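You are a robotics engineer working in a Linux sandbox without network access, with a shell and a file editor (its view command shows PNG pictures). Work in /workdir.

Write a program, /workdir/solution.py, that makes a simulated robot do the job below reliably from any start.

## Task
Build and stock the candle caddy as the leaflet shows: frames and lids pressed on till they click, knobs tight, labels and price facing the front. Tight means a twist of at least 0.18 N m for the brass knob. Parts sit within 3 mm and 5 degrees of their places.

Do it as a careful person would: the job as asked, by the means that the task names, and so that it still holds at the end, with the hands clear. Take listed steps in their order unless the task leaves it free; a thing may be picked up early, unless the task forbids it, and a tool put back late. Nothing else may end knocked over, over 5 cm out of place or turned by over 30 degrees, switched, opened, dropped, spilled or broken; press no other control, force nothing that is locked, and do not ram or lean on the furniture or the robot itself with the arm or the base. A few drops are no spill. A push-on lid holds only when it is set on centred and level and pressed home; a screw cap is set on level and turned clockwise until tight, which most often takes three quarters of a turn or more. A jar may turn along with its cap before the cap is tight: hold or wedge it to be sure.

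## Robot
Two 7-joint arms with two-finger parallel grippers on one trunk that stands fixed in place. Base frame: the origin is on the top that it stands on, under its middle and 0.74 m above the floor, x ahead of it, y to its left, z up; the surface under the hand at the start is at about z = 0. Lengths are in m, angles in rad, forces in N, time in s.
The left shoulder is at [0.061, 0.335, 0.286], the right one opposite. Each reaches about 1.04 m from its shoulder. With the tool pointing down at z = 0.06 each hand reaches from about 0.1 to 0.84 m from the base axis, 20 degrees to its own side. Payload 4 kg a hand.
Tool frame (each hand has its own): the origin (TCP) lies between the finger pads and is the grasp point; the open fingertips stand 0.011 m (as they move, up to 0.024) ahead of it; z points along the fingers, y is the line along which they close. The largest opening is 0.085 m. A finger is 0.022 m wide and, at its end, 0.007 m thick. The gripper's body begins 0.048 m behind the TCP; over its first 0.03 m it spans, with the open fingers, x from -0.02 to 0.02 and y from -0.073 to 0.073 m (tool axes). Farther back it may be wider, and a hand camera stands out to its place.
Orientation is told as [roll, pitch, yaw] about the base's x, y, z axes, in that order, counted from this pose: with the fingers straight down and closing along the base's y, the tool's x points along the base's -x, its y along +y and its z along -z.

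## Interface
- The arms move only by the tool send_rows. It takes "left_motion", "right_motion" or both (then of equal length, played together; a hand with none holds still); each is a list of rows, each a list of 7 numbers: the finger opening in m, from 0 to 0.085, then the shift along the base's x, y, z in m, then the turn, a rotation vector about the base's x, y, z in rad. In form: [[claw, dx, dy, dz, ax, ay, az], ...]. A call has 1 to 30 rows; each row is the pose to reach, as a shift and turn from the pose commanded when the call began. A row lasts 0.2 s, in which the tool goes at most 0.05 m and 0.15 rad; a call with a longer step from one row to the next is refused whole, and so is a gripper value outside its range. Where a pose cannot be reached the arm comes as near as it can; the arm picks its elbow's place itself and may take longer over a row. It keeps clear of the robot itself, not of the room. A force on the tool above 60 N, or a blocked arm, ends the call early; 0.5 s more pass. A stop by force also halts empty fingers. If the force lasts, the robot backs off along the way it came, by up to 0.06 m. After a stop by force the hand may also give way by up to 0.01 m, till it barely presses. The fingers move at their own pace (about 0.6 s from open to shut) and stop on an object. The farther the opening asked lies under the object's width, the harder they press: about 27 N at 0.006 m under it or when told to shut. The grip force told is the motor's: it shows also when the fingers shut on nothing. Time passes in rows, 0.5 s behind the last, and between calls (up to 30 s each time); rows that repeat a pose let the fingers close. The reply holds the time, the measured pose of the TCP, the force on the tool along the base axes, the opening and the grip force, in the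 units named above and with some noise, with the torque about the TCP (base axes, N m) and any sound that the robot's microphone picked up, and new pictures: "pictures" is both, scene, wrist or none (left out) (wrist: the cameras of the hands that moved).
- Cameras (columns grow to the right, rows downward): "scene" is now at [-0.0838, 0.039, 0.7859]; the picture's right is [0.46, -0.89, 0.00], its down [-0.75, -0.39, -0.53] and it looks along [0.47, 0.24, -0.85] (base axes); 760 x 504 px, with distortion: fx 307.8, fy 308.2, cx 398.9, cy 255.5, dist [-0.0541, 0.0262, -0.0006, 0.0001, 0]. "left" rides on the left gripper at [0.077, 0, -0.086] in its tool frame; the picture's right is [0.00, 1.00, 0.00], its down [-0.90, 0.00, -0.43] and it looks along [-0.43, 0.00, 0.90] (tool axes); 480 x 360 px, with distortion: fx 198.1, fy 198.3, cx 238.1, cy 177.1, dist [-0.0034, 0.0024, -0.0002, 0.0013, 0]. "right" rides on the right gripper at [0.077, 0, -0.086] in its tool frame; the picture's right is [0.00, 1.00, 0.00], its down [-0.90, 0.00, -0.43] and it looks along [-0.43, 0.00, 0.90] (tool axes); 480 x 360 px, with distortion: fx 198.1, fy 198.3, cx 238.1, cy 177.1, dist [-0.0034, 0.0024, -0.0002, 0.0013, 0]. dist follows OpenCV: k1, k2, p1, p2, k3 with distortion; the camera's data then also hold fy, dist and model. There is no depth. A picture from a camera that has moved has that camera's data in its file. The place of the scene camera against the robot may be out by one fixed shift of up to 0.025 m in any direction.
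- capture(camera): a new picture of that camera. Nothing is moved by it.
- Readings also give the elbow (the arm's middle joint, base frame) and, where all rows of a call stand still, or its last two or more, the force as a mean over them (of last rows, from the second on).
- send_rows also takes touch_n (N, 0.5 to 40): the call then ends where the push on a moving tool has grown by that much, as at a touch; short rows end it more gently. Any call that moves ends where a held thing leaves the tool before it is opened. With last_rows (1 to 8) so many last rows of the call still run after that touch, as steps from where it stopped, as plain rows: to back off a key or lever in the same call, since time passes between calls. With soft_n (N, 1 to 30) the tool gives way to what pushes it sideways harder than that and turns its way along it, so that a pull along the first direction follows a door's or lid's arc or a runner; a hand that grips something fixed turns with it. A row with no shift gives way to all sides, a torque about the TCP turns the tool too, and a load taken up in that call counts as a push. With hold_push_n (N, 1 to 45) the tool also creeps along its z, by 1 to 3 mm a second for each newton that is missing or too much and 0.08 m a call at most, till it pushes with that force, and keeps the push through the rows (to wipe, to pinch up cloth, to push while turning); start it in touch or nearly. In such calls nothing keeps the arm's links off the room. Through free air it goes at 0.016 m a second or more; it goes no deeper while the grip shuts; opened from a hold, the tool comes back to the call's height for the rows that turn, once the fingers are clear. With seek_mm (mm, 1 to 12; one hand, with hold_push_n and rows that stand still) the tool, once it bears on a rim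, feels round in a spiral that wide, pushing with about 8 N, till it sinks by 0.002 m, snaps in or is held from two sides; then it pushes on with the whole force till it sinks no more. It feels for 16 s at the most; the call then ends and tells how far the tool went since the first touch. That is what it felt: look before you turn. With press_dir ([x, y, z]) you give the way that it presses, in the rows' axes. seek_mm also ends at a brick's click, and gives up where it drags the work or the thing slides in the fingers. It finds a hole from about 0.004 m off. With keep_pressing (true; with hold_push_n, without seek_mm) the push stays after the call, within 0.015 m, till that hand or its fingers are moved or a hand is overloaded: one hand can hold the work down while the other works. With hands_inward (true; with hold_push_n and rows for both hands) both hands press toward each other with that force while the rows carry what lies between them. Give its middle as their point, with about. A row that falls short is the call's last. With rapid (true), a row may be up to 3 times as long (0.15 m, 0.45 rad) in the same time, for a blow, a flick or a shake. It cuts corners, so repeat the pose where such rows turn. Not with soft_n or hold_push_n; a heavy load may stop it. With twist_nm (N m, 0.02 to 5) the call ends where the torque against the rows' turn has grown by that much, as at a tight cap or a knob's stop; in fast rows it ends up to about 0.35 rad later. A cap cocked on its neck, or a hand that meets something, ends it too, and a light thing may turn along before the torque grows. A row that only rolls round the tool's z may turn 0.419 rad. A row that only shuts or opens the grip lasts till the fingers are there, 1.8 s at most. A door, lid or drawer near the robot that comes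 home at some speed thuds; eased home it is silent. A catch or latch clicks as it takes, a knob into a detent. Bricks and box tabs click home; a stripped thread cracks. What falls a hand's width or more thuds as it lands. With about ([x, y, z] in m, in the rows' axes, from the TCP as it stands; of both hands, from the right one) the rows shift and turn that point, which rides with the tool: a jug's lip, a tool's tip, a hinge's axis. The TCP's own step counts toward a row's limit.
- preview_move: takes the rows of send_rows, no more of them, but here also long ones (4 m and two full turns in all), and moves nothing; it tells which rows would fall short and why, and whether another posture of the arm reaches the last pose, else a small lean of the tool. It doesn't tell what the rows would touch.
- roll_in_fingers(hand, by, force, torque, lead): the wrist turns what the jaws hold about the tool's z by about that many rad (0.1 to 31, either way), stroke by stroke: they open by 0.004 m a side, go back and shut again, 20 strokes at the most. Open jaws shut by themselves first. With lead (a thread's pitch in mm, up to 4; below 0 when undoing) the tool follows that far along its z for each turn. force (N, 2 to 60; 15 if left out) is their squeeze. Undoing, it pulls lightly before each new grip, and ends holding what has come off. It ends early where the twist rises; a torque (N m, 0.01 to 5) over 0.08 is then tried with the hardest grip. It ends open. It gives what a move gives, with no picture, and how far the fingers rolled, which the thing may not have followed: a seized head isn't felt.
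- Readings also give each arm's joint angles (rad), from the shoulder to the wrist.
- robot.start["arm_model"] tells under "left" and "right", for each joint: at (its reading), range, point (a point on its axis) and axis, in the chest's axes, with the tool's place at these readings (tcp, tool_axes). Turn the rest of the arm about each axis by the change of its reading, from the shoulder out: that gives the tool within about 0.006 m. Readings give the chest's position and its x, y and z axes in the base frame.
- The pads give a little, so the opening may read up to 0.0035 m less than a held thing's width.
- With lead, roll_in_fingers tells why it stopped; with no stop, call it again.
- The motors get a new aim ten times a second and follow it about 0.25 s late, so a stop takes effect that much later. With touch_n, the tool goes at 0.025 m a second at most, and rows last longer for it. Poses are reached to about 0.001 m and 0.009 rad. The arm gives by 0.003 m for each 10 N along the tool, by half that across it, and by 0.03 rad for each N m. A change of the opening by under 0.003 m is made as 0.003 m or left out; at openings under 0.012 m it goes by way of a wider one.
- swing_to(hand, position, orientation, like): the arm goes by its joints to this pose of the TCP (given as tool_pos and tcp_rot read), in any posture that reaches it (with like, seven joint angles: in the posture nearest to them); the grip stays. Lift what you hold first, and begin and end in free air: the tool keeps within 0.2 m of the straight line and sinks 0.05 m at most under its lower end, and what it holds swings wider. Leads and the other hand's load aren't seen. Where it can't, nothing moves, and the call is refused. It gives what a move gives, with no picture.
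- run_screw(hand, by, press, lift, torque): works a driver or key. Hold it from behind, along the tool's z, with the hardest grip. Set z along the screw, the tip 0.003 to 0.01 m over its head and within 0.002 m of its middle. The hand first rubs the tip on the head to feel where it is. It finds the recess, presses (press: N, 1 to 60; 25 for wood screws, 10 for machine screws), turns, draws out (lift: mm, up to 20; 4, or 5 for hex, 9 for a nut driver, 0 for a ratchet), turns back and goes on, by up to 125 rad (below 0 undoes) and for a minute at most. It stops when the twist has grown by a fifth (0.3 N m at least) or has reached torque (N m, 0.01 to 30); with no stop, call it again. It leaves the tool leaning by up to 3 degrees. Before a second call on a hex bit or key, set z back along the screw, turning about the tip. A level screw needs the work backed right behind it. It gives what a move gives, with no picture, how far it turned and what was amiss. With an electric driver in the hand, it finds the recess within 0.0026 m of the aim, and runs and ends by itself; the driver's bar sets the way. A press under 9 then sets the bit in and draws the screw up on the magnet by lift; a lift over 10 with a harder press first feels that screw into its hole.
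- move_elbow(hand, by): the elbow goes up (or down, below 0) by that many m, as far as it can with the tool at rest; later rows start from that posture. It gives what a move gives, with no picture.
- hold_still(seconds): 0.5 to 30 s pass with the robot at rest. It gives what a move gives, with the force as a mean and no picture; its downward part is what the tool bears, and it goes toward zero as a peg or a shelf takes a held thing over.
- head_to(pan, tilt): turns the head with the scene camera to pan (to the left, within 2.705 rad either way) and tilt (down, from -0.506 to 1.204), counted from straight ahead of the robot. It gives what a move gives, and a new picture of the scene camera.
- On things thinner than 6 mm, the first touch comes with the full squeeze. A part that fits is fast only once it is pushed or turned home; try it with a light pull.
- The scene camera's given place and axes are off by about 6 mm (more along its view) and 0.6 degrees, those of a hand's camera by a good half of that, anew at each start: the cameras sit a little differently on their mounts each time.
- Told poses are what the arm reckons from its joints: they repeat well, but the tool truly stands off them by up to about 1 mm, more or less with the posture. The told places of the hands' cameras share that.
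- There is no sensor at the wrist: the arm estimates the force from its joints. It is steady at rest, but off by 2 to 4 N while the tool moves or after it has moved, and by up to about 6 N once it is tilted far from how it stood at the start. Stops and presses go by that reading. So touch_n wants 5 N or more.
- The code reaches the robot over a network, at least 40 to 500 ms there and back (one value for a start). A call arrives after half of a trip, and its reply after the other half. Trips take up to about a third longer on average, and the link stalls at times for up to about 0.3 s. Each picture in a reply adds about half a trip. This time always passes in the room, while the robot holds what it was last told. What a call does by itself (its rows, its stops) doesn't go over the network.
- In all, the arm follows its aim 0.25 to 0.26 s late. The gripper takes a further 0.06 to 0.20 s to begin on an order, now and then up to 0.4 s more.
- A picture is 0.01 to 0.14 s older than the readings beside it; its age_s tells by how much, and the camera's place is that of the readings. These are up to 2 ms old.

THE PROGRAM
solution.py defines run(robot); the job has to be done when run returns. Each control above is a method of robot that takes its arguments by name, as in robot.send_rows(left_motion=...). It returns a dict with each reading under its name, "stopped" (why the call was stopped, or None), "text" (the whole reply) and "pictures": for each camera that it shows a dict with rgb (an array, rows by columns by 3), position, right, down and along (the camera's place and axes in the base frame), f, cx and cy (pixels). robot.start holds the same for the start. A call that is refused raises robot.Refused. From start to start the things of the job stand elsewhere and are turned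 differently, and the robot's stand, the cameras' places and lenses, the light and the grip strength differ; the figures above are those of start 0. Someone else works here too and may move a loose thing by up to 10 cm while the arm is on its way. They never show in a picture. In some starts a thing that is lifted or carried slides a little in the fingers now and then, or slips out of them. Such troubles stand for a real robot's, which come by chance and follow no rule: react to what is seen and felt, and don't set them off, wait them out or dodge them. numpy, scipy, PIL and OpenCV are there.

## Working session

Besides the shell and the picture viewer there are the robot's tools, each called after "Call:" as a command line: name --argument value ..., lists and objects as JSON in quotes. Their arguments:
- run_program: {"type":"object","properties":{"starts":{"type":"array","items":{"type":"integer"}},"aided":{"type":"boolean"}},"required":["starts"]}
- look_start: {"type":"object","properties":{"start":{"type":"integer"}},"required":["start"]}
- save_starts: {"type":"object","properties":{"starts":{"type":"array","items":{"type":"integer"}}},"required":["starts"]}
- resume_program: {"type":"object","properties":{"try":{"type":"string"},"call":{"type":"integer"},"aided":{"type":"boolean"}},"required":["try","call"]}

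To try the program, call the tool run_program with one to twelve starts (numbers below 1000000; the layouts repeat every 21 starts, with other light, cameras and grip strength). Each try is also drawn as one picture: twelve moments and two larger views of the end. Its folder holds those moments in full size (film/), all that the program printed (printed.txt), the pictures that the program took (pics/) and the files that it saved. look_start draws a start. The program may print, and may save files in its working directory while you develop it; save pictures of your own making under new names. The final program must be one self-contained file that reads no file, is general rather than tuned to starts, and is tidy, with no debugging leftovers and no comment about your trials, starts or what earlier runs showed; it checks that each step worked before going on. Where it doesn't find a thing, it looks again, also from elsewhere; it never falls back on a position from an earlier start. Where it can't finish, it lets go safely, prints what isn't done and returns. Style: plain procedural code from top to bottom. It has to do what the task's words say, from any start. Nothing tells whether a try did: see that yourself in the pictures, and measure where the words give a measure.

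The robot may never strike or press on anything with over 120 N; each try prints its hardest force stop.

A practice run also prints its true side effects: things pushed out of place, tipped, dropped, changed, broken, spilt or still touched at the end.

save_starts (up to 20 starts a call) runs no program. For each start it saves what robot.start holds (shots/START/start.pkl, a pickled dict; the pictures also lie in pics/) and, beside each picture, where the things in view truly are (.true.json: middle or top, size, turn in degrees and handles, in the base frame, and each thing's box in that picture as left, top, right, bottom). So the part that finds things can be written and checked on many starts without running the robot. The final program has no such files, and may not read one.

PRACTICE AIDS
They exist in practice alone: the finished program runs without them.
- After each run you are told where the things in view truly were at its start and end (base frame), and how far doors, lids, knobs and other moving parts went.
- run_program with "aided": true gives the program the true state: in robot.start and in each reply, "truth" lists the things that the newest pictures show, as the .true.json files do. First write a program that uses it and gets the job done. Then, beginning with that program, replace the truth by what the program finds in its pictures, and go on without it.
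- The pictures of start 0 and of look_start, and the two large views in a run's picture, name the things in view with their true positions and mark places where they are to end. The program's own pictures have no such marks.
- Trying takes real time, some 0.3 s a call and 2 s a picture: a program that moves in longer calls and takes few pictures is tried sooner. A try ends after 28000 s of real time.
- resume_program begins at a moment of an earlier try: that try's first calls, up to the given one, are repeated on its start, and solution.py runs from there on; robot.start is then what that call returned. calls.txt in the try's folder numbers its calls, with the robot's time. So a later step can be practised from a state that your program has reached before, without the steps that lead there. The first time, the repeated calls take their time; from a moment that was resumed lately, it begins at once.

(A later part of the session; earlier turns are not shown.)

```bash
cd /workdir; cat src/10_head.py src/20_solids.py src/22_parts.py
```

```text
"""Builds and stocks the candle caddy."""
import cv2
import numpy as np
from scipy.ndimage import gaussian_filter1d
from scipy.spatial.transform import Rotation

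PI = np.pi
DOWN = np.diag([-1.0, 1.0, -1.0])      # tool axes with the fingers straight down

# What the program knows while it runs; filled in by run().
state = {}


class Mishap(Exception):
    """Something went wrong; the step has to be begun again."""


# ---------------------------------------------------------------- geometry

def frame(at=(0, 0, 0), axes=np.eye(3)):
    pose = np.eye(4)
    pose[:3, :3], pose[:3, 3] = axes, at
    return pose


def turn(x=0.0, y=0.0, z=0.0):
    return Rotation.from_rotvec([x, y, z]).as_matrix()


def upright(x, y, z, yaw):
    return frame((x, y, z), turn(z=yaw))


def inverse(pose):
    return frame(-pose[:3, :3].T @ pose[:3, 3], pose[:3, :3].T)


def apply(pose, points):
    return np.asarray(points, float) @ pose[:3, :3].T + pose[:3, 3]


def yaw_of(pose):
    return np.arctan2(pose[1, 0] - pose[0, 1], pose[0, 0] + pose[1, 1])


def lean_of(pose):
    return np.arccos(np.clip(pose[2, 2], -1, 1))


def wrap(angle):
    return (angle + PI) % (2 * PI) - PI


def unit(vector):
    return vector / np.linalg.norm(vector, axis=-1, keepdims=True)


def turn_between(a, b):
    """Rotation vector, in base axes, that takes the axes of pose a to those of pose b."""
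    return Rotation.from_matrix(b[:3, :3] @ a[:3, :3].T).as_rotvec()


def distance(a, b):
    return np.linalg.norm(a[:3, 3] - b[:3, 3])


def apart(a, b):
    """The level distance between two poses."""
    return np.linalg.norm(a[:2, 3] - b[:2, 3])


def shifted(pose, by):
    return frame(pose[:3, 3] + by, pose[:3, :3])


def above(pose, height):
    return shifted(pose, (0, 0, height))


def around(count):
    return np.arange(count) * 2 * PI / count


# ---------------------------------------------------------------- shapes of the parts

# Colours as shares of the table's colour. Nothing is measured against "unknown".
PAINTS = {"table": (1.0, 1.0, 1.0), "iron": (0.29, 0.28, 0.27), "hole": (0.08, 0.08, 0.08),
          "oak": (0.88, 0.72, 0.48), "walnut": (0.52, 0.35, 0.28), "brass": (0.72, 0.52, 0.1),
          "brown": (0.33, 0.22, 0.13), "green": (0.24, 0.32, 0.23), "wax": (0.6, 0.55, 0.45),
          "label": (0.92, 0.9, 0.84), "steel": (0.6, 0.6, 0.6), "slate": (0.17, 0.17, 0.17),
          "unknown": (0.0, 0.0, 0.0)}
PAINT_INDEX = {name: i for i, name in enumerate(PAINTS)}
COLOURS = np.array(list(PAINTS.values()))


def block(x, y, z, paint):
    """A box given by its three ranges."""
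    ranges = np.array([x, y, z], float)
    return {"pose": frame(ranges.mean(1)), "half": np.abs(ranges[:, 1] - ranges[:, 0]) / 2,
            "round": False, "bore": 0.0, "paint": PAINT_INDEX[paint]}


def rod(a, b, radius, paint, bore=0.0):
    """A cylinder from a to b, a tube if it has a bore."""
    a, b = np.array(a, float), np.array(b, float)
    z = unit(b - a)
    x = unit(np.cross((0, 1, 0) if abs(z[1]) < 0.9 else (1, 0, 0), z))
    return {"pose": frame((a + b) / 2, np.column_stack([x, np.cross(z, x), z])),
            "half": np.array([radius, radius, np.linalg.norm(b - a) / 2]),
            "round": True, "bore": bore, "paint": PAINT_INDEX[paint]}


def disc(x, y, z, radius, paint, bore=0.0):
    return rod((x, y, z[0]), (x, y, z[1]), radius, paint, bore)



def fence(half_x, half_y, foot, top):
    """A rail on balusters round a tray."""
    solids = []
    for side in (-1, 1):
        solids += [rod((-half_x, side * half_y, top), (half_x, side * half_y, top), 0.0018, "iron"),
                   rod((side * half_x, -half_y, top), (side * half_x, half_y, top), 0.0018, "iron")]
        solids += [disc(x, side * half_y, (foot, top), 0.0008, "iron") for x in np.linspace(-half_x, half_x, 9)]
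    return solids


def jar(colour):
    """A candle; its glossy side mirrors the table, so only rim and wax show their edges."""
    return [disc(0, 0, (0.0476, 0.062), 0.0235, colour, bore=0.0205), disc(0, 0, (0, 0.0486), 0.0206, "wax"),
            disc(0, 0, (0, 0.0612), 0.0236, "unknown", bore=0.0233)]


# Each part stands on z = 0 of its own frame. The caddy's length is x, and its front faces -y.
SIDES = (-1, 1)
POST_X, POST_Y = 0.145, 0.042
SHAPES = {
    "base": [block((-0.14, 0.14), (-0.05, 0.05), (0.010, 0.0117), "iron"),
             block((-0.0358, 0.0358), (-0.064, -0.05), (0.004, 0.018), "iron"),
             block((-0.0315, 0.0315), (-0.0606, -0.0546), (0.0179, 0.01805), "hole")]
    + fence(0.128, 0.047, 0.0117, 0.0347)
    + [block((i * 0.138, i * 0.152), (-0.05, 0.05), (0, 0.011), "iron") for i in SIDES]
    + [disc(i * POST_X, j * POST_Y, (0.011, 0.036), 0.0062, "iron") for i in SIDES for j in SIDES]
    + [disc(i * POST_X, j * POST_Y, (0.0359, 0.03605), 0.0032, "hole") for i in SIDES for j in SIDES],
    "tier": [block((-0.1403, 0.1403), (-0.029, 0.029), (0, 0.003), "iron")]
    + fence(0.1206, 0.028, 0.003, 0.025)
    + [block((i * 0.1497, i * 0.158), (-0.029, 0.029), (0, 0.003), "iron") for i in SIDES]
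    + [block((i * 0.13, i * 0.155), (j * 0.0097, j * 0.0288), (0, 0.003), "iron") for i in SIDES for j in SIDES],
    "frame": [block((-0.003, 0.003), (-0.008, 0.008), (0.1155, 0.2225), "iron"),
              block((-0.006, 0.006), (-0.029, 0.029), (0.110, 0.1157), "iron"),
              disc(0, 0, (0.2225, 0.25), 0.003, "steel")]
    + [disc(0, j * POST_Y, (0, 0.057), 0.0026, "iron") for j in SIDES]
    + [disc(0, j * POST_Y, (0.022, 0.0257), 0.0056, "iron") for j in SIDES]
    + [rod((0, j * POST_Y, 0.057), (0, j * 0.0225, 0.110), 0.0026, "iron") for j in SIDES],
    "bar": [block((-0.163, 0.163), (-0.0109, 0.0109), (0, 0.0158), "walnut")]
    + [disc(i * POST_X, 0, (0.0157, 0.01585), 0.0049, "hole") for i in SIDES],
    "brown candle": jar("brown"),
    "green candle": jar("green"),
    "lid": [disc(0, 0, (0.007, 0.0158), 0.0245, "oak"), disc(0, 0, (0.0158, 0.017), 0.0233, "oak"),
            disc(0, 0, (0, 0.007), 0.019, "unknown")],
    "knob": [disc(0, 0, (0, 0.019), 0.0125, "brass"), disc(0, 0, (0.019, 0.024), 0.0083, "brass")],
    "sign": [block((-0.03, 0.03), (-0.002, 0.002), (0, 0.034), "oak"),
             block((-0.03, 0.03), (-0.0021, -0.002), (0, 0.034), "slate")],
    "stand": [block((-0.0398, 0.0398), (-0.0198, 0.0198), (0, 0.0176), "oak")],
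    "rack": [block((-0.073, 0.073), (-0.06, 0.06), (0, 0.028), "oak")],
}


def tip_of(gap):
    """How far the fingertips stand ahead of the tool point."""
    return 0.011 + 0.013 * (1 - min(gap / 0.085, 1) ** 2.3)


def hand_solids(gap):
    """Fingers, linkage, body, wrist and camera, in the tool's frame."""
    tip, inner = tip_of(gap), gap / 2
    solids = [disc(0, 0, (-0.15, -0.078), 0.04, "unknown"), disc(0, 0, (-0.35, -0.14), 0.047, "unknown"),
              block((-0.02, 0.02), (-0.064 - gap / 9, 0.064 + gap / 9), (-0.1, -0.048), "unknown"),
              block((0.03, 0.1), (-0.05, 0.05), (-0.14, -0.09), "unknown")]
    for side in SIDES:
        solids += [block((-0.011, 0.011), (side * inner, side * (inner + 0.008)), (tip - 0.02, tip), "unknown"),
                   block((-0.012, 0.012), (side * inner, side * (inner + 0.015)), (tip - 0.04, tip - 0.018), "unknown"),
                   block((-0.02, 0.02), (side * (inner - 0.004), side * (inner + 0.03)), (-0.05, tip - 0.038), "unknown")]
    return solids


def surface_points(solids, spacing=0.007):
    """Points spread over the surfaces of solids."""
    clouds = []
    for solid in solids:
        half = solid["half"]
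        grid = np.stack(np.meshgrid(*(np.linspace(-1, 1, int(2 * h / spacing) + 2) for h in half)), -1).reshape(-1, 3)
        grid = grid[np.abs(grid).max(1) == 1]
        if solid["round"]:
            grid[:, :2] *= np.abs(grid[:, :2]).max(1, keepdims=True) / (np.hypot(grid[:, :1], grid[:, 1:2]) + 1e-9)
        clouds.append(apply(solid["pose"], grid * half))
    cloud = np.vstack(clouds)
    return cloud[np.unique(np.round(cloud / 0.003), axis=0, return_index=True)[1]]


def bounds_of(points):
    return block(*zip(points.min(0), points.max(0)), "unknown")


def nearest(solids, points):
    """The least distance between solids and points; below zero where a point lies inside."""
    least = np.inf
    for solid in solids:
        local = np.abs(apply(inverse(solid["pose"]), points))
        if solid["round"]:
            beyond = np.column_stack([np.hypot(local[:, 0], local[:, 1]), local[:, 2]]) - solid["half"][1:]
        else:
            beyond = local - solid["half"]
        gaps = np.linalg.norm(np.maximum(beyond, 0), axis=1) + np.minimum(beyond.max(1), 0)
        least = min(least, gaps.min(initial=np.inf))
    return least


SURFACES = {kind: surface_points(solids) for kind, solids in SHAPES.items()}
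```

```bash
cd /workdir; cat src/30_arms.py
```

```text
# ---------------------------------------------------------------- moving the arms

HANDS = ("left", "right")
UPPER_ARM, FOREARM, WRIST_TO_TOOL = 0.42, 0.314, 0.31
OPEN = 0.085
CLEAR_HEIGHT = 0.38                    # a hand this high passes over everything on the table
TOUCH = 6


def call(control, **arguments):
    """Uses one of the robot's controls and keeps its readings."""
    try:
        reply = getattr(state["robot"], control)(**arguments)
    except state["robot"].Refused as refusal:
        raise Mishap(f"{control} was refused: {refusal}") from None
    state["readings"].update(reply)
    state["heard"] += str(reply.get("heard", ""))
    load = state["load"]
    if load:
        put(load["thing"], tool(load["hand"]) @ load["held"])
    return reply


def put(thing, pose):
    """Notes a thing's new pose; what stands in or on it goes along."""
    for other in state["things"]:
        if other["support"] is thing:
            put(other, pose @ inverse(thing["pose"]) @ other["pose"])
    thing["pose"] = pose


def reading(hand, name):
    return np.array(state["readings"][hand + "_" + name], float)


def tool(hand):
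    return frame(reading(hand, "tool_pos"), Rotation.from_euler("xyz", reading(hand, "tcp_rot")).as_matrix() @ DOWN)


def pointing(at, heading, lean=0.0):
    """A tool pose with the camera on the side of heading; the hand leans to that side by lean."""
    return frame(at, turn(z=heading + PI) @ turn(y=-lean) @ DOWN)


def bearing_of(hand, at):
    return np.arctan2(*(np.array(at[:2]) - state["shoulder"][hand][:2])[::-1])


def posture(hand, pose):
    """The joint angles for a tool pose with the elbow up, or None if that is out of easy reach."""
    wrist = pose[:3, 3] - WRIST_TO_TOOL * pose[:3, 2] - state["shoulder"][hand]
    reach = np.linalg.norm(wrist)
    if not 0.255 < reach < 0.712:
        return None
    bearing = np.arctan2(wrist[1], wrist[0])
    elbow = np.arccos((reach ** 2 - UPPER_ARM ** 2 - FOREARM ** 2) / (2 * UPPER_ARM * FOREARM))
    slope = np.arccos(wrist[2] / reach) + np.arccos((reach ** 2 + FOREARM ** 2 - UPPER_ARM ** 2) / (2 * reach * FOREARM))
    local = (turn(z=bearing) @ turn(y=slope)).T @ pose[:3, :3]
    twist, bend = np.arctan2(local[1, 2], local[0, 2]), np.arccos(local[2, 2])
    roll = np.arctan2(-local[2, 1], local[2, 0])
    if not (0.25 < bend < 1.95 and abs(roll) < 2.85 and abs(twist) < PI / 2):
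        return None
    mirror = 1 if hand == "left" else -1
    return np.array([-mirror * bearing, slope - elbow, 0, elbow, mirror * twist, bend, mirror * roll])


def follow(hand, poses, gap=None, **options):
    """Sends the tool through poses, one row each. Returns whether a touch ended the move."""
    state["gap"][hand] = state["gap"][hand] if gap is None else gap
    for first in range(0, len(poses), 21):
        aim, some = state["aim"][hand], poses[first:first + 21]
        rows = [[float(v) for v in (state["gap"][hand], *(pose[:3, 3] - aim[:3, 3]), *turn_between(aim, pose))]
                for pose in some]
        stopped = call("send_rows", **{hand + "_motion": rows}, **options)["stopped"]
        now, pressing = tool(hand), "hold_push_n" in options
        astray = distance(now, some[-1]) > 0.005 or np.linalg.norm(turn_between(now, some[-1])) > 0.04
        state["aim"][hand] = now if stopped or astray or pressing else some[-1]
        if state["load"] and not holding():
            raise Mishap(f"the {state['load']['thing']['kind']} has slipped out")
        if stopped and "touch_n" in options:
            return True
        if (stopped or astray) and not pressing:
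            raise Mishap(stopped or f"the {hand} hand fell short")
    return False


def holding():
    load = state["load"]
    return bool(load) and reading(load["hand"], "finger_gap") > load["width"] - 0.005


def line(start, goal, step=0.04):
    """Poses on the straight way from start to goal."""
    rotation = turn_between(start, goal)
    count = int(max(distance(start, goal) / step, np.linalg.norm(rotation) / 0.13)) + 1
    return [frame(start[:3, 3] + share * (goal[:3, 3] - start[:3, 3]), turn(*(share * rotation)) @ start[:3, :3])
            for share in np.arange(1, count + 1) / count]


def glide(hand, goal, step=0.04, **options):
    return follow(hand, line(state["aim"][hand], goal, step), **options)


def settle(hand, goal):
    """Brings the tool to goal and trims what the arm misses it by."""
    glide(hand, goal, 0.015)
    for _ in range(3):
        miss = goal[:3, 3] - tool(hand)[:3, 3]
        if np.linalg.norm(miss[:2]) < 0.0004:
            break
        glide(hand, shifted(state["aim"][hand], miss * (0.8, 0.8, 0)))


def feel_down(hand, by):
    """Lowers the tool till it touches something. Returns whether it did."""
    return glide(hand, above(state["aim"][hand], -by), touch_n=TOUCH)


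def set_gap(hand, gap):
    """Opens or shuts the fingers; returns the opening that they come to."""
    follow(hand, [state["aim"][hand]], gap)
    return float(reading(hand, "finger_gap"))


def polar(hand, pose):
    """Radius, bearing and height of a tool pose round its shoulder, and its roll, pitch and yaw."""
    x, y, _ = pose[:3, 3] - state["shoulder"][hand]
    angles = Rotation.from_matrix(pose[:3, :3] @ DOWN).as_euler("xyz")
    joints = posture(hand, pose)
    roll = (reading(hand, "joint angles") if joints is None else joints)[6] * (1 if hand == "left" else -1)
    middle = np.arctan2(y, x) - PI - roll
    return np.array([np.hypot(x, y), np.arctan2(y, x), pose[2, 3], *angles[:2], middle + wrap(angles[2] - middle)])


def pose_at(hand, corner):
    radius, bearing, height, *angles = corner
    at = state["shoulder"][hand][:2] + radius * np.array([np.cos(bearing), np.sin(bearing)])
    return frame((*at, height), Rotation.from_euler("xyz", angles).as_matrix() @ DOWN)


def arc(hand, corners):
    """Poses along a path given by polar corners."""
    poses = []
    for a, b in zip(corners, corners[1:]):
        length = np.linalg.norm((b - a)[:3] * (1, max(a[0], b[0]), 1))
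        count = int(np.ceil(max(length / 0.04, np.linalg.norm((b - a)[3:]) / 0.12) - 0.01))
        poses += [pose_at(hand, corner) for corner in np.linspace(a, b, count + 1)[1:]]
    return poses


def rests_on(thing, other):
    """Whether a thing is the other, or stands in or on it."""
    return thing is not None and (thing is other or rests_on(thing["support"], other))


def obstacles(but=None):
    """Points on the fixtures and on all things but one and what that carries."""
    return np.vstack([state["fixtures"]] + [apply(thing["pose"], SURFACES[thing["kind"]])
                                            for thing in state["things"] if not rests_on(thing, but)])


def clearance(solids, pose, points):
    """The room between points and solids that ride on a tool at pose."""
    local = apply(inverse(pose), points)
    corners = np.vstack([apply(solid["pose"], CORNERS * solid["half"]) for solid in solids])
    close = np.all((local > corners.min(0) - 0.05) & (local < corners.max(0) + 0.05), axis=1)
    return min(nearest(solids, local[close]), 0.05)


def route(hand, start, goal):
    """The shortest clear way up, round and down to goal, or None."""
    load = state["load"]
    solids = hand_solids(load["width"] if load else state["gap"][hand])
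    points = obstacles(load and load["thing"])
    if load:
        box = bounds_of(SURFACES[load["thing"]["kind"]])
        solids.append(dict(box, pose=load["held"] @ box["pose"]))
    a, b = polar(hand, start), polar(hand, goal)
    rooms = [clearance(solids, pose, points) for pose in (start, goal)]
    for margin in (0.03, 0.015):
        for height in np.arange(max(a[2], b[2]), 0.56, 0.03):
            for most, least in ((1, 0), (0.52, 0.28), (0.42, 0.36), (0.3, 0.2)):
                up, down = (np.r_[np.clip(end[0], least, most), end[1], height, end[3:]] for end in (a, b))
                poses = arc(hand, [a, up, down, b])
                joints = [posture(hand, pose) for pose in poses[2:]]
                if any(angles is None for angles in joints) or np.abs(np.diff(joints, axis=0)).max(initial=0) > 1:
                    continue
                if all(clearance(solids, pose, points) > min([margin] + [
                        room - 0.002 + 0.15 * apart(pose, end) for room, end in zip(rooms, (start, goal))])
                       for pose in poses):
                    return poses or [goal]
    return None


def swing(hand, goal):
    """Lifts the empty hand clear and takes it by its joints to a high pose, with the elbow up."""
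    now = polar(hand, state["aim"][hand])
    if now[2] < CLEAR_HEIGHT - 0.01:
        clear = pose_at(hand, np.r_[np.clip(now[0], 0.25, 0.45), now[1], CLEAR_HEIGHT, now[3:]])
        follow(hand, route(hand, state["aim"][hand], clear) or line(state["aim"][hand], clear))
    stopped = call("swing_to", hand=hand, position=goal[:3, 3].tolist(), like=posture(hand, goal).tolist(),
                   orientation=Rotation.from_matrix(goal[:3, :3] @ DOWN).as_euler("xyz").tolist())["stopped"]
    state["aim"][hand] = tool(hand)
    if stopped:
        raise Mishap(stopped)


def park(hand):
    """Raises an arm out of the other's way."""
    if hand not in state["parked"]:
        bearing = 0.0 if hand == "right" else 1.0
        at = state["shoulder"][hand][:2] + 0.36 * np.array([np.cos(bearing), np.sin(bearing)])
        swing(hand, pointing((*at, 0.66), bearing, -0.6))
        state["parked"].add(hand)


def travel(hand, goal, gap=None):
    """Takes a hand to goal, clear of everything, while the other is parked."""
    park(HANDS[hand == "left"])
    state["gap"][hand] = state["gap"][hand] if gap is None else gap
    poses = None if hand in state["parked"] else route(hand, state["aim"][hand], goal)
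    if not state["load"] and (poses is None or (abs(reading(hand, "joint angles")[2]) > 0.6 and len(poses) > 5)):
        end = polar(hand, goal)
        high = pose_at(hand, np.r_[np.clip(end[0], 0.3, 0.42), end[1], max(end[2], CLEAR_HEIGHT), 0, 0, end[5]])
        if posture(hand, high) is None:
            high = pointing(high[:3, 3], end[1])
        state["parked"].discard(hand)
        swing(hand, high)
        poses = route(hand, state["aim"][hand], goal)
    if poses is None:
        raise Mishap(f"the {hand} hand has no clear way")
    follow(hand, poses)
```

```bash
cd /workdir; cat src/40_fit.py src/45_pose.py src/50_find.py
```

```text
# ---------------------------------------------------------------- fitting shapes to pictures

CORNERS = np.array([(x, y, z) for x in (-1, 1) for y in (-1, 1) for z in (-1, 1)], float)
SWELL = -0.1                           # pixels by which dark things seem larger


def project(view, points, camera=None):
    """Pixels of base-frame points."""
    q = apply(inverse(view["camera"] if camera is None else camera), points)
    depth = np.maximum(q[..., 2], 1e-3)
    x, y = np.clip(q[..., 0] / depth, -2, 2), np.clip(q[..., 1] / depth, -2, 2)
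    k1, k2, p1, p2, k3 = view["dist"]
    r2 = x * x + y * y
    gain = 1 + r2 * (k1 + r2 * (k2 + r2 * k3))
    lens = view["lens"]
    return np.stack([lens[0, 0] * (x * gain + 2 * p1 * x * y + p2 * (r2 + 2 * x * x)) + lens[0, 2],
                     lens[1, 1] * (y * gain + p1 * (r2 + 2 * y * y) + 2 * p2 * x * y) + lens[1, 2]], -1)


def rays_of(view, pixels):
    flat = cv2.undistortPoints(pixels.reshape(-1, 1, 2).astype(float), view["lens"], view["dist"])[:, 0]
    return unit(np.column_stack([flat, np.ones(len(flat))]) @ view["camera"][:3, :3].T)


def in_picture(view, pixels, margin):
    rows, columns = view["rgb"].shape[:2]
    return np.all((pixels > margin) & (pixels < np.array([columns, rows]) - 1 - margin), -1)


def sample(picture, pixels):
    """The picture's values at a 2-d array of pixels."""
    pixels = pixels.astype(np.float32)
    return cv2.remap(picture, pixels[..., 0], pixels[..., 1], cv2.INTER_CUBIC, borderMode=cv2.BORDER_REPLICATE)


def round_span(origin, rays, radius):
    a = rays[:, 0] ** 2 + rays[:, 1] ** 2
    b = rays[:, :2] @ origin[:2]
    square = b * b - a * (origin[:2] @ origin[:2] - radius ** 2)
    root = np.sqrt(np.where(square > 0, square, np.nan))
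    return (-b - root) / a, (-b + root) / a


def cast(view, scene, pixels):
    """Paint and distance of the first solid behind each pixel. A scene is a list of (solids, pose)."""
    flat = pixels.reshape(-1, 2)
    rays, eye = rays_of(view, flat), view["camera"][:3, 3]
    paint, depth = np.zeros(len(flat), int), np.full(len(flat), np.inf)
    for solids, pose in scene:
        poses = pose @ np.array([solid["pose"] for solid in solids])
        halves = np.array([solid["half"] for solid in solids])
        outlines = project(view, np.einsum("sij,skj->ski", poses[:, :3, :3], halves[:, None] * CORNERS)
                           + poses[:, None, :3, 3])
        for solid, place, low, high in zip(solids, poses, outlines.min(1) - 4, outlines.max(1) + 4):
            some = np.flatnonzero((flat[:, 0] > low[0]) & (flat[:, 0] < high[0])
                                  & (flat[:, 1] > low[1]) & (flat[:, 1] < high[1]))
            if len(some) == 0:
                continue
            origin, local = (eye - place[:3, 3]) @ place[:3, :3], rays[some] @ place[:3, :3] + 1e-12
            a, b = (-solid["half"] - origin) / local, (solid["half"] - origin) / local
            enter, leave = np.minimum(a, b).max(1), np.maximum(a, b).min(1)
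            if solid["round"]:
                a, b = round_span(origin, local, solid["half"][0])
                enter, leave = np.maximum(enter, a), np.minimum(leave, b)
            if solid["bore"]:
                a, b = round_span(origin, local, solid["bore"])
                enter = np.where((enter > a) & (enter < b), b, enter)
            hit = (enter < leave) & (enter > 0) & (enter < depth[some])
            paint[some[hit]], depth[some[hit]] = solid["paint"], enter[hit]
    return paint.reshape(pixels.shape[:-1]), depth.reshape(pixels.shape[:-1])


def edges_of(solid, eye, focal):
    """Points on a solid's edges (in shares of its half sizes), their directions, and a wire's half width."""
    half, points, directions = solid["half"], [], []
    pixel = np.linalg.norm(eye) / focal
    spacing = 2.5 * pixel

    def line(through, axis):
        count = int(max(1, 2 * half[axis] / spacing))
        along = np.tile(np.array(through, float), (count, 1))
        along[:, axis] = (np.arange(count) + 0.5) * 2 / count - 1
        points.append(along)
        directions.append(np.tile(np.eye(3)[axis], (count, 1)))

    if solid["round"]:
        for radius in (r for r in (half[0], solid["bore"]) if r > 2 * pixel):
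            angles = np.linspace(0, 2 * PI, int(max(10, 2 * PI * radius / spacing)), endpoint=False)
            x, y = np.cos(angles), np.sin(angles)
            for end in (-1, 1):
                points.append(np.column_stack([x * radius / half[0], y * radius / half[0], np.full(len(x), end)]))
                directions.append(np.column_stack([-y, x, np.zeros(len(x))]))
        for side in (-1, 1):
            angle = np.arctan2(eye[1], eye[0]) + side * np.arccos(min(1, half[0] / np.hypot(*eye[:2])))
            line((np.cos(angle), np.sin(angle), 0), 2)
    else:
        for axis in range(3):
            for corner in CORNERS[CORNERS[:, axis] > 0]:
                line(corner, axis)
    steps = sum(map(len, points))
    if solid["round"] and half[0] < min(2.5 * pixel, half[2]):
        line((0, 0, 0), 2)
    points = np.vstack(points)
    return points, np.vstack(directions), np.where(np.arange(len(points)) < steps, 0.0, half[0])


def expected_edges(view, solids, pose, others):
    """The places where a part should show a clear step of colour, or a thin wire, in a view."""
    eye, focal = view["camera"][:3, 3], view["lens"][0, 0]
    parts = []
    for index, solid in enumerate(solids):
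        shares, directions, wire = edges_of(solid, apply(inverse(pose @ solid["pose"]), eye), focal)
        parts.append((apply(solid["pose"], shares * solid["half"]), directions @ solid["pose"][:3, :3].T, wire,
                      shares, np.full(len(wire), index)))
    points, directions, wire, shares, owner = (np.concatenate(column) for column in zip(*parts))
    world = apply(pose, points)
    pixels = project(view, world)
    along = project(view, apply(pose, points + 1e-4 * directions)) - pixels
    away = np.linalg.norm(world - eye, axis=1)
    scene = [(solids, pose)] + others
    keep = np.flatnonzero(in_picture(view, pixels, 5) & (np.linalg.norm(along, axis=1) * away > 2e-5 * focal))
    if len(keep):
        keep = keep[cast(view, scene, pixels[keep])[1] > away[keep] - 0.0005 - 4 * wire[keep]]
    if len(keep) == 0:
        return None
    normal = unit(along[keep])[:, ::-1] * (1, -1)
    width = np.linalg.norm(project(view, world[keep] + wire[keep, None] * unit(
        np.cross(directions[keep] @ pose[:3, :3].T, world[keep] - eye))) - pixels[keep], axis=1)
    steps = np.array([-3.0, -2.0, -1.0, -0.1, 0.1, 1.0, 2.0, 3.0])
    offsets = steps + np.sign(steps) * 1.15 * width[:, None]
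    paint = cast(view, scene, pixels[keep, None] + offsets[..., None] * normal[:, None])[0]
    own = np.array([solid["paint"] for solid in solids])[owner[keep]]
    before, after = paint[:, 0], np.where(width > 0, own, paint[:, -1])
    contrast = COLOURS[after] - COLOURS[before]
    clean = (paint[:, :4] == paint[:, :1]).all(1) & (paint[:, 4:] == paint[:, -1:]).all(1)
    clean &= np.where(width > 0, paint[:, 0] == paint[:, -1], True) & (paint != PAINT_INDEX["unknown"]).all(1)
    light = np.minimum(COLOURS[before].sum(1), COLOURS[after].sum(1)) > 1.3
    contrast -= light[:, None] * contrast.mean(1, keepdims=True)       # shade is as dark as these: go by hue
    clean &= np.linalg.norm(contrast, axis=1) > np.where(light, 0.15, 0.3)
    if not clean.any():
        return None
    keep = keep[clean]
    return {"points": points[keep], "pixels": pixels[keep], "normal": normal[clean], "width": width[clean],
            "contrast": contrast[clean], "shares": shares[keep], "owner": owner[keep]}


def find_edges(view, edges, reach):
    """Searches across each expected edge; adds where the picture has it and whether it was there."""
    offsets = np.arange(-reach - 4, reach + 4.1, 0.5)
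    normal = edges["normal"]
    across = edges["pixels"][:, None] + offsets[None, :, None] * normal[:, None]
    along = (normal[:, ::-1] * (1, -1))[:, None]
    colours = sum(sample(view["rgb"], across + side * along) for side in (-0.8, 0, 0.8)) / 3
    profile = np.einsum("nkc,nc->nk", colours, edges["contrast"]) / (edges["contrast"] ** 2).sum(1)[:, None]
    step = 7 * gaussian_filter1d(profile, 1.6, axis=1, order=1, mode="nearest")
    ridge = -22 * gaussian_filter1d(profile, 2.6, axis=1, order=2, mode="nearest")
    response = np.where(edges["width"][:, None] > 0, ridge, step)
    peaks = (response >= np.roll(response, 1, 1)) & (response > np.roll(response, -1, 1)) & (np.abs(offsets) <= reach)
    merit = np.where(peaks, np.minimum(response, 0.7) * (1 - 0.5 * (offsets / reach) ** 2), 0)
    best, rows = np.clip(merit.argmax(1), 1, len(offsets) - 2), np.arange(len(normal))
    left, middle, right = (response[rows, best + k] for k in (-1, 0, 1))
    found = (merit.max(1) > 0) & (middle > 0.18)
    offset = offsets[best] + 0.25 * (left - right) / np.minimum(left - 2 * middle + right, -1e-6)
    offset = np.where(found, offset, 0)
    return dict(edges, found=found, target=edges["pixels"] + offset[:, None] * normal,
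                swell=np.where(edges["width"] > 0, 0, np.sign(edges["contrast"].sum(1).round(3))))


def misses(view, edges, pose, swell, camera=None):
    """Pixels by which the found edges lie off the part's; dark things seem larger by swell."""
    pixels = project(view, apply(pose, edges["points"]), camera)
    return ((edges["target"] - pixels) * edges["normal"]).sum(1) - swell * edges["swell"]



def nudge(change):
    return frame(change[:3], turn(*change[3:]))


def solve(residuals, change, spread, scale, worth=60):
    """Robust least squares for a small change, whose parts are expected within their spread.

    Neighbouring edges err alike, so all residuals together count as worth independent ones."""
    for _ in range(4):
        misfit = residuals(change)
        slopes = np.column_stack([(residuals(change + step) - misfit) / 1e-5 for step in 1e-5 * np.eye(len(change))])
        weights = min(1, worth / len(misfit)) / (scale ** 2 + misfit ** 2) / (1 + (misfit / (3 * scale)) ** 2)
        change = change - np.linalg.solve((slopes.T * weights) @ slopes + np.diag(spread ** -2.0),
                                          (slopes.T * weights) @ misfit + change / spread ** 2)
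    return change


def surroundings(view, thing):
    """What may hide a thing in a view, or lie behind it."""
    near = [other for other in state["things"] if other is not thing and (
        in_picture(view, project(view, apply(other["pose"], SURFACES[other["kind"]][::20])), -20).any())]
    return [(hand_solids(view["gap"]), view["tool"])] + [(SHAPES[other["kind"]], other["pose"]) for other in near]


def fit(view, thing, spread, reaches=(5, 3, 2), pivot=None):
    """Moves a thing's pose onto the edges in a view, by about spread along and round the pivot's axes.

    Returns the pose, the share of the expected edges that are there, and their number."""
    pivot = thing["pose"] if pivot is None else pivot
    rest, others = inverse(pivot) @ thing["pose"], surroundings(view, thing)
    change = np.zeros(6)
    for reach in reaches:
        edges = expected_edges(view, SHAPES[thing["kind"]], pivot @ nudge(change) @ rest, others)
        edges = edges and find_edges(view, edges, reach)
        if edges is None or edges["found"].sum() < 8:
            return thing["pose"], 0.0, 0
        change = solve(lambda c: misses(view, edges, pivot @ nudge(c) @ rest, SWELL)[edges["found"]],
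                       change, np.array(spread), reach / 6)
    pose = pivot @ nudge(change) @ rest
    agree = edges["found"] & (np.abs(misses(view, edges, pose, SWELL)) < 0.8)
    return pose, agree.mean(), agree.sum()


def take_view(hand):
    """A picture from a hand's camera at rest, with the table's colour as white."""
    call("hold_still", seconds=0.5)
    picture = call("capture", camera=hand)["pictures"][hand]
    u, _, v = np.linalg.svd(np.column_stack([picture[axis] for axis in ("right", "down", "along")]))
    told = frame(picture["position"], u @ v)
    view = {"rgb": np.array(picture["rgb"], np.float32), "told": told, "camera": told @ state["mount"][hand],
            "tool": tool(hand), "gap": float(reading(hand, "finger_gap")), "dist": np.array(picture["dist"], float),
            "lens": np.array([[picture["f"], 0, picture["cx"]], [0, picture["fy"], picture["cy"]], [0, 0, 1]], float)}
    return whiten(view)


def whiten(view):
    rows, columns = view["rgb"].shape[:2]
    pixels = np.stack(np.meshgrid(np.arange(0, columns, 6), np.arange(0, rows, 6)), -1).reshape(-1, 2)
    rays, eye = rays_of(view, pixels), view["camera"][:3, 3]
    x, y, _ = (eye - rays * eye[2] / np.minimum(rays[:, 2:], -1e-3)).T
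    table = (x > 0.05) & (x < 0.6) & (y > -0.3) & (y < 0.78)
    colours = view["rgb"][pixels[:, 1], pixels[:, 0]][table | (table.mean() < 0.15)]
    brightness = colours.sum(1)
    return dict(view, rgb=view["rgb"] / np.median(colours[brightness >= np.percentile(brightness, 78)], axis=0))

# ---------------------------------------------------------------- finding things on the table

# Mean and spread of log brightness, log red/green and log green/blue, with the table as white.
TINTS = {"table": ((-0.15, 0.0, 0.01), (0.25, 0.03, 0.05)), "floor": ((-0.2, 0.03, 0.15), (0.2, 0.03, 0.05)),
         "iron": ((-1.35, 0.07, 0.1), (0.35, 0.05, 0.08)), "brown": ((-0.95, 0.22, 0.18), (0.35, 0.07, 0.09)),
         "green": ((-0.95, -0.1, 0.13), (0.35, 0.06, 0.09)), "oak": ((-0.4, 0.19, 0.33), (0.2, 0.045, 0.06)),
         "brass": ((-0.6, 0.23, 0.85), (0.35, 0.08, 0.25)), "wax": ((-0.42, 0.09, 0.18), (0.15, 0.025, 0.035))}
# How each kind looks from above: at which height, its half length and width (or radius), and its tints.
FOOTPRINTS = {"base": (0.011, (0.148, 0.05), ("iron",)), "tier": (0.003, (0.156, 0.029), ("iron",)),
              "bar": (0.012, (0.163, 0.011), ("brown",)), "rack": (0.028, (0.073, 0.06), ("oak",)),
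              "stand": (0.015, (0.04, 0.02), ("oak",)), "lid": (0.015, (0.0245,), ("oak",)),
              "knob": (0.014, (0.013,), ("brass",)), "candle": (0.045, (0.0235,), ("brown", "green", "wax"))}
LEAST_SCORE = {"base": 0.55, "tier": 0.55, "bar": 0.45, "rack": 0.45, "stand": 0.45, "lid": 0.6, "knob": 0.4,
               "candle": 0.45}
CELL = 0.004
GRID = np.stack(np.meshgrid(np.arange(0.0, 0.74, CELL), np.arange(-0.42, 0.86, CELL)), -1)


def tints_in(view):
    """For each pixel the odds of each tint, and whether the gripper leaves it free."""
    if "tints" not in view:
        rgb = cv2.GaussianBlur(view["rgb"], (0, 0), 0.6) + 0.02
        features = np.log(np.stack([rgb.mean(2), rgb[..., 0] / rgb[..., 1], rgb[..., 1] / rgb[..., 2]], -1))
        odds = {name: (1 + (((features - mean) / spread) ** 2).sum(2) / 6) ** -4.5 / np.prod(spread)
                for name, (mean, spread) in TINTS.items()}
        total = sum(odds.values()) + 1
        view["tints"] = {name: (odd / total).astype(np.float32) for name, odd in odds.items()}
        rows, columns = rgb.shape[:2]
        pixels = np.stack(np.meshgrid(np.arange(2, columns, 4), np.arange(2, rows, 4)), -1)
        free = np.isinf(cast(view, [(hand_solids(view["gap"]), view["tool"])], pixels)[1])
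        view["free"] = cv2.resize(cv2.erode(free.astype(np.float32), np.ones((3, 3))), (columns, rows))
    return view["tints"], view["free"]


def share_at(views, tints, points):
    """The share of the tints at a 2-d array of points, as the views have it together, and how well each is seen."""
    total, weights = 0, 0
    for view in views:
        odds, free = tints_in(view)
        pixels, eye = project(view, points), view["camera"][:3, 3]
        weight = (sample(free, pixels) > 0.9) * in_picture(view, pixels, 2) * (
            eye[2] / np.linalg.norm(points - eye, axis=2)) ** 4
        total, weights = total + weight * sample(sum(odds[tint] for tint in tints), pixels), weights + weight
    return (total / (weights + 1e-6)).astype(np.float32), weights


def sightings(views, kind):
    """Poses at which the views show the footprint of a kind, each with a score, the best first."""
    height, half, tints = FOOTPRINTS[kind]
    share, weights = share_at(views, tints, np.dstack([GRID, np.full(GRID.shape[:2], height)]))
    size = int((np.hypot.reduce(half) + 0.02) / CELL)
    x, y = np.meshgrid(*[CELL * np.arange(-size, size + 1)] * 2)
    yaws = np.arange(0, PI, 0.008 / half[0]) if len(half) == 2 else [0.0]
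    scores = []
    for yaw in yaws:
        along, across = x * np.cos(yaw) + y * np.sin(yaw), y * np.cos(yaw) - x * np.sin(yaw)
        beyond = np.maximum(abs(along) - half[0], abs(across) - half[1]) if len(half) == 2 else np.hypot(x, y) - half
        inside, band = np.clip(0.3 - beyond / CELL, 0, 1), (beyond > 0.004) & (beyond < 0.016)
        scores.append(cv2.filter2D(share, -1, inside / inside.sum() - band / band.sum(), borderType=cv2.BORDER_CONSTANT))
    score, turned = np.max(scores, 0) * (weights > 0.02), np.argmax(scores, 0)
    peaks = np.argwhere((score > 0.15) & (score == cv2.dilate(score, np.ones((9, 9)))))
    found = [(score[i, j], upright(*GRID[i, j], 0, yaws[turned[i, j]])) for i, j in peaks]
    return sorted(found, key=lambda sighting: -sighting[0])


def mean_share(views, tints, pose, x, y, z):
    """The share of the tints in a box, given by its ranges in a thing's frame."""
    points = np.stack(np.meshgrid(*(np.linspace(*span, 5) for span in (x, y, z))), -1).reshape(5, -1, 3)
    share, weights = share_at(views, tints, apply(pose, points))
    return (share * weights).sum() / (weights.sum() + 1e-6)


def family(kind):
    return kind.split()[-1]


def identify(views, name, pose):
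    """The kind of a sighting, and its pose with the base's sign holder to the front."""
    if name == "candle":
        green, brown = (mean_share(views, (tint,), pose, (-0.018, 0.018), (-0.018, 0.018), (0.005, 0.05))
                        for tint in ("green", "brown"))
        return ("green candle" if green > 0.6 * brown else "brown candle"), pose
    if name == "base":
        pose = max((pose @ frame((0, shift, 0), turn(z=flip)) for flip in (0, PI) for shift in (-0.004, 0, 0.004)),
                   key=lambda p: mean_share(views, ("iron",), p, (-0.025, 0.025), (-0.062, -0.056), (0.01, 0.016))
                   - mean_share(views, ("iron",), p, (-0.025, 0.025), (0.056, 0.062), (0.01, 0.016))
                   - abs(apart(p, pose)))
    return name, pose


def taken(pose, things):
    """Whether one of the things stands at a place."""
    return any(nearest([bounds_of(SURFACES[thing["kind"]])],
                       apply(inverse(thing["pose"]), [(*pose[:2, 3], 0.01)])) < 0.008 for thing in things)


def spot(views, kind, known):
    """The sightings of a kind that none of the known things explains, the best first."""
    poses = []
    for score, pose in sightings(views, family(kind)):
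        if score > LEAST_SCORE[family(kind)] and not taken(pose, known):
            seen, pose = identify(views, family(kind), pose)
            if seen == kind:
                poses.append(pose)
    return poses
```

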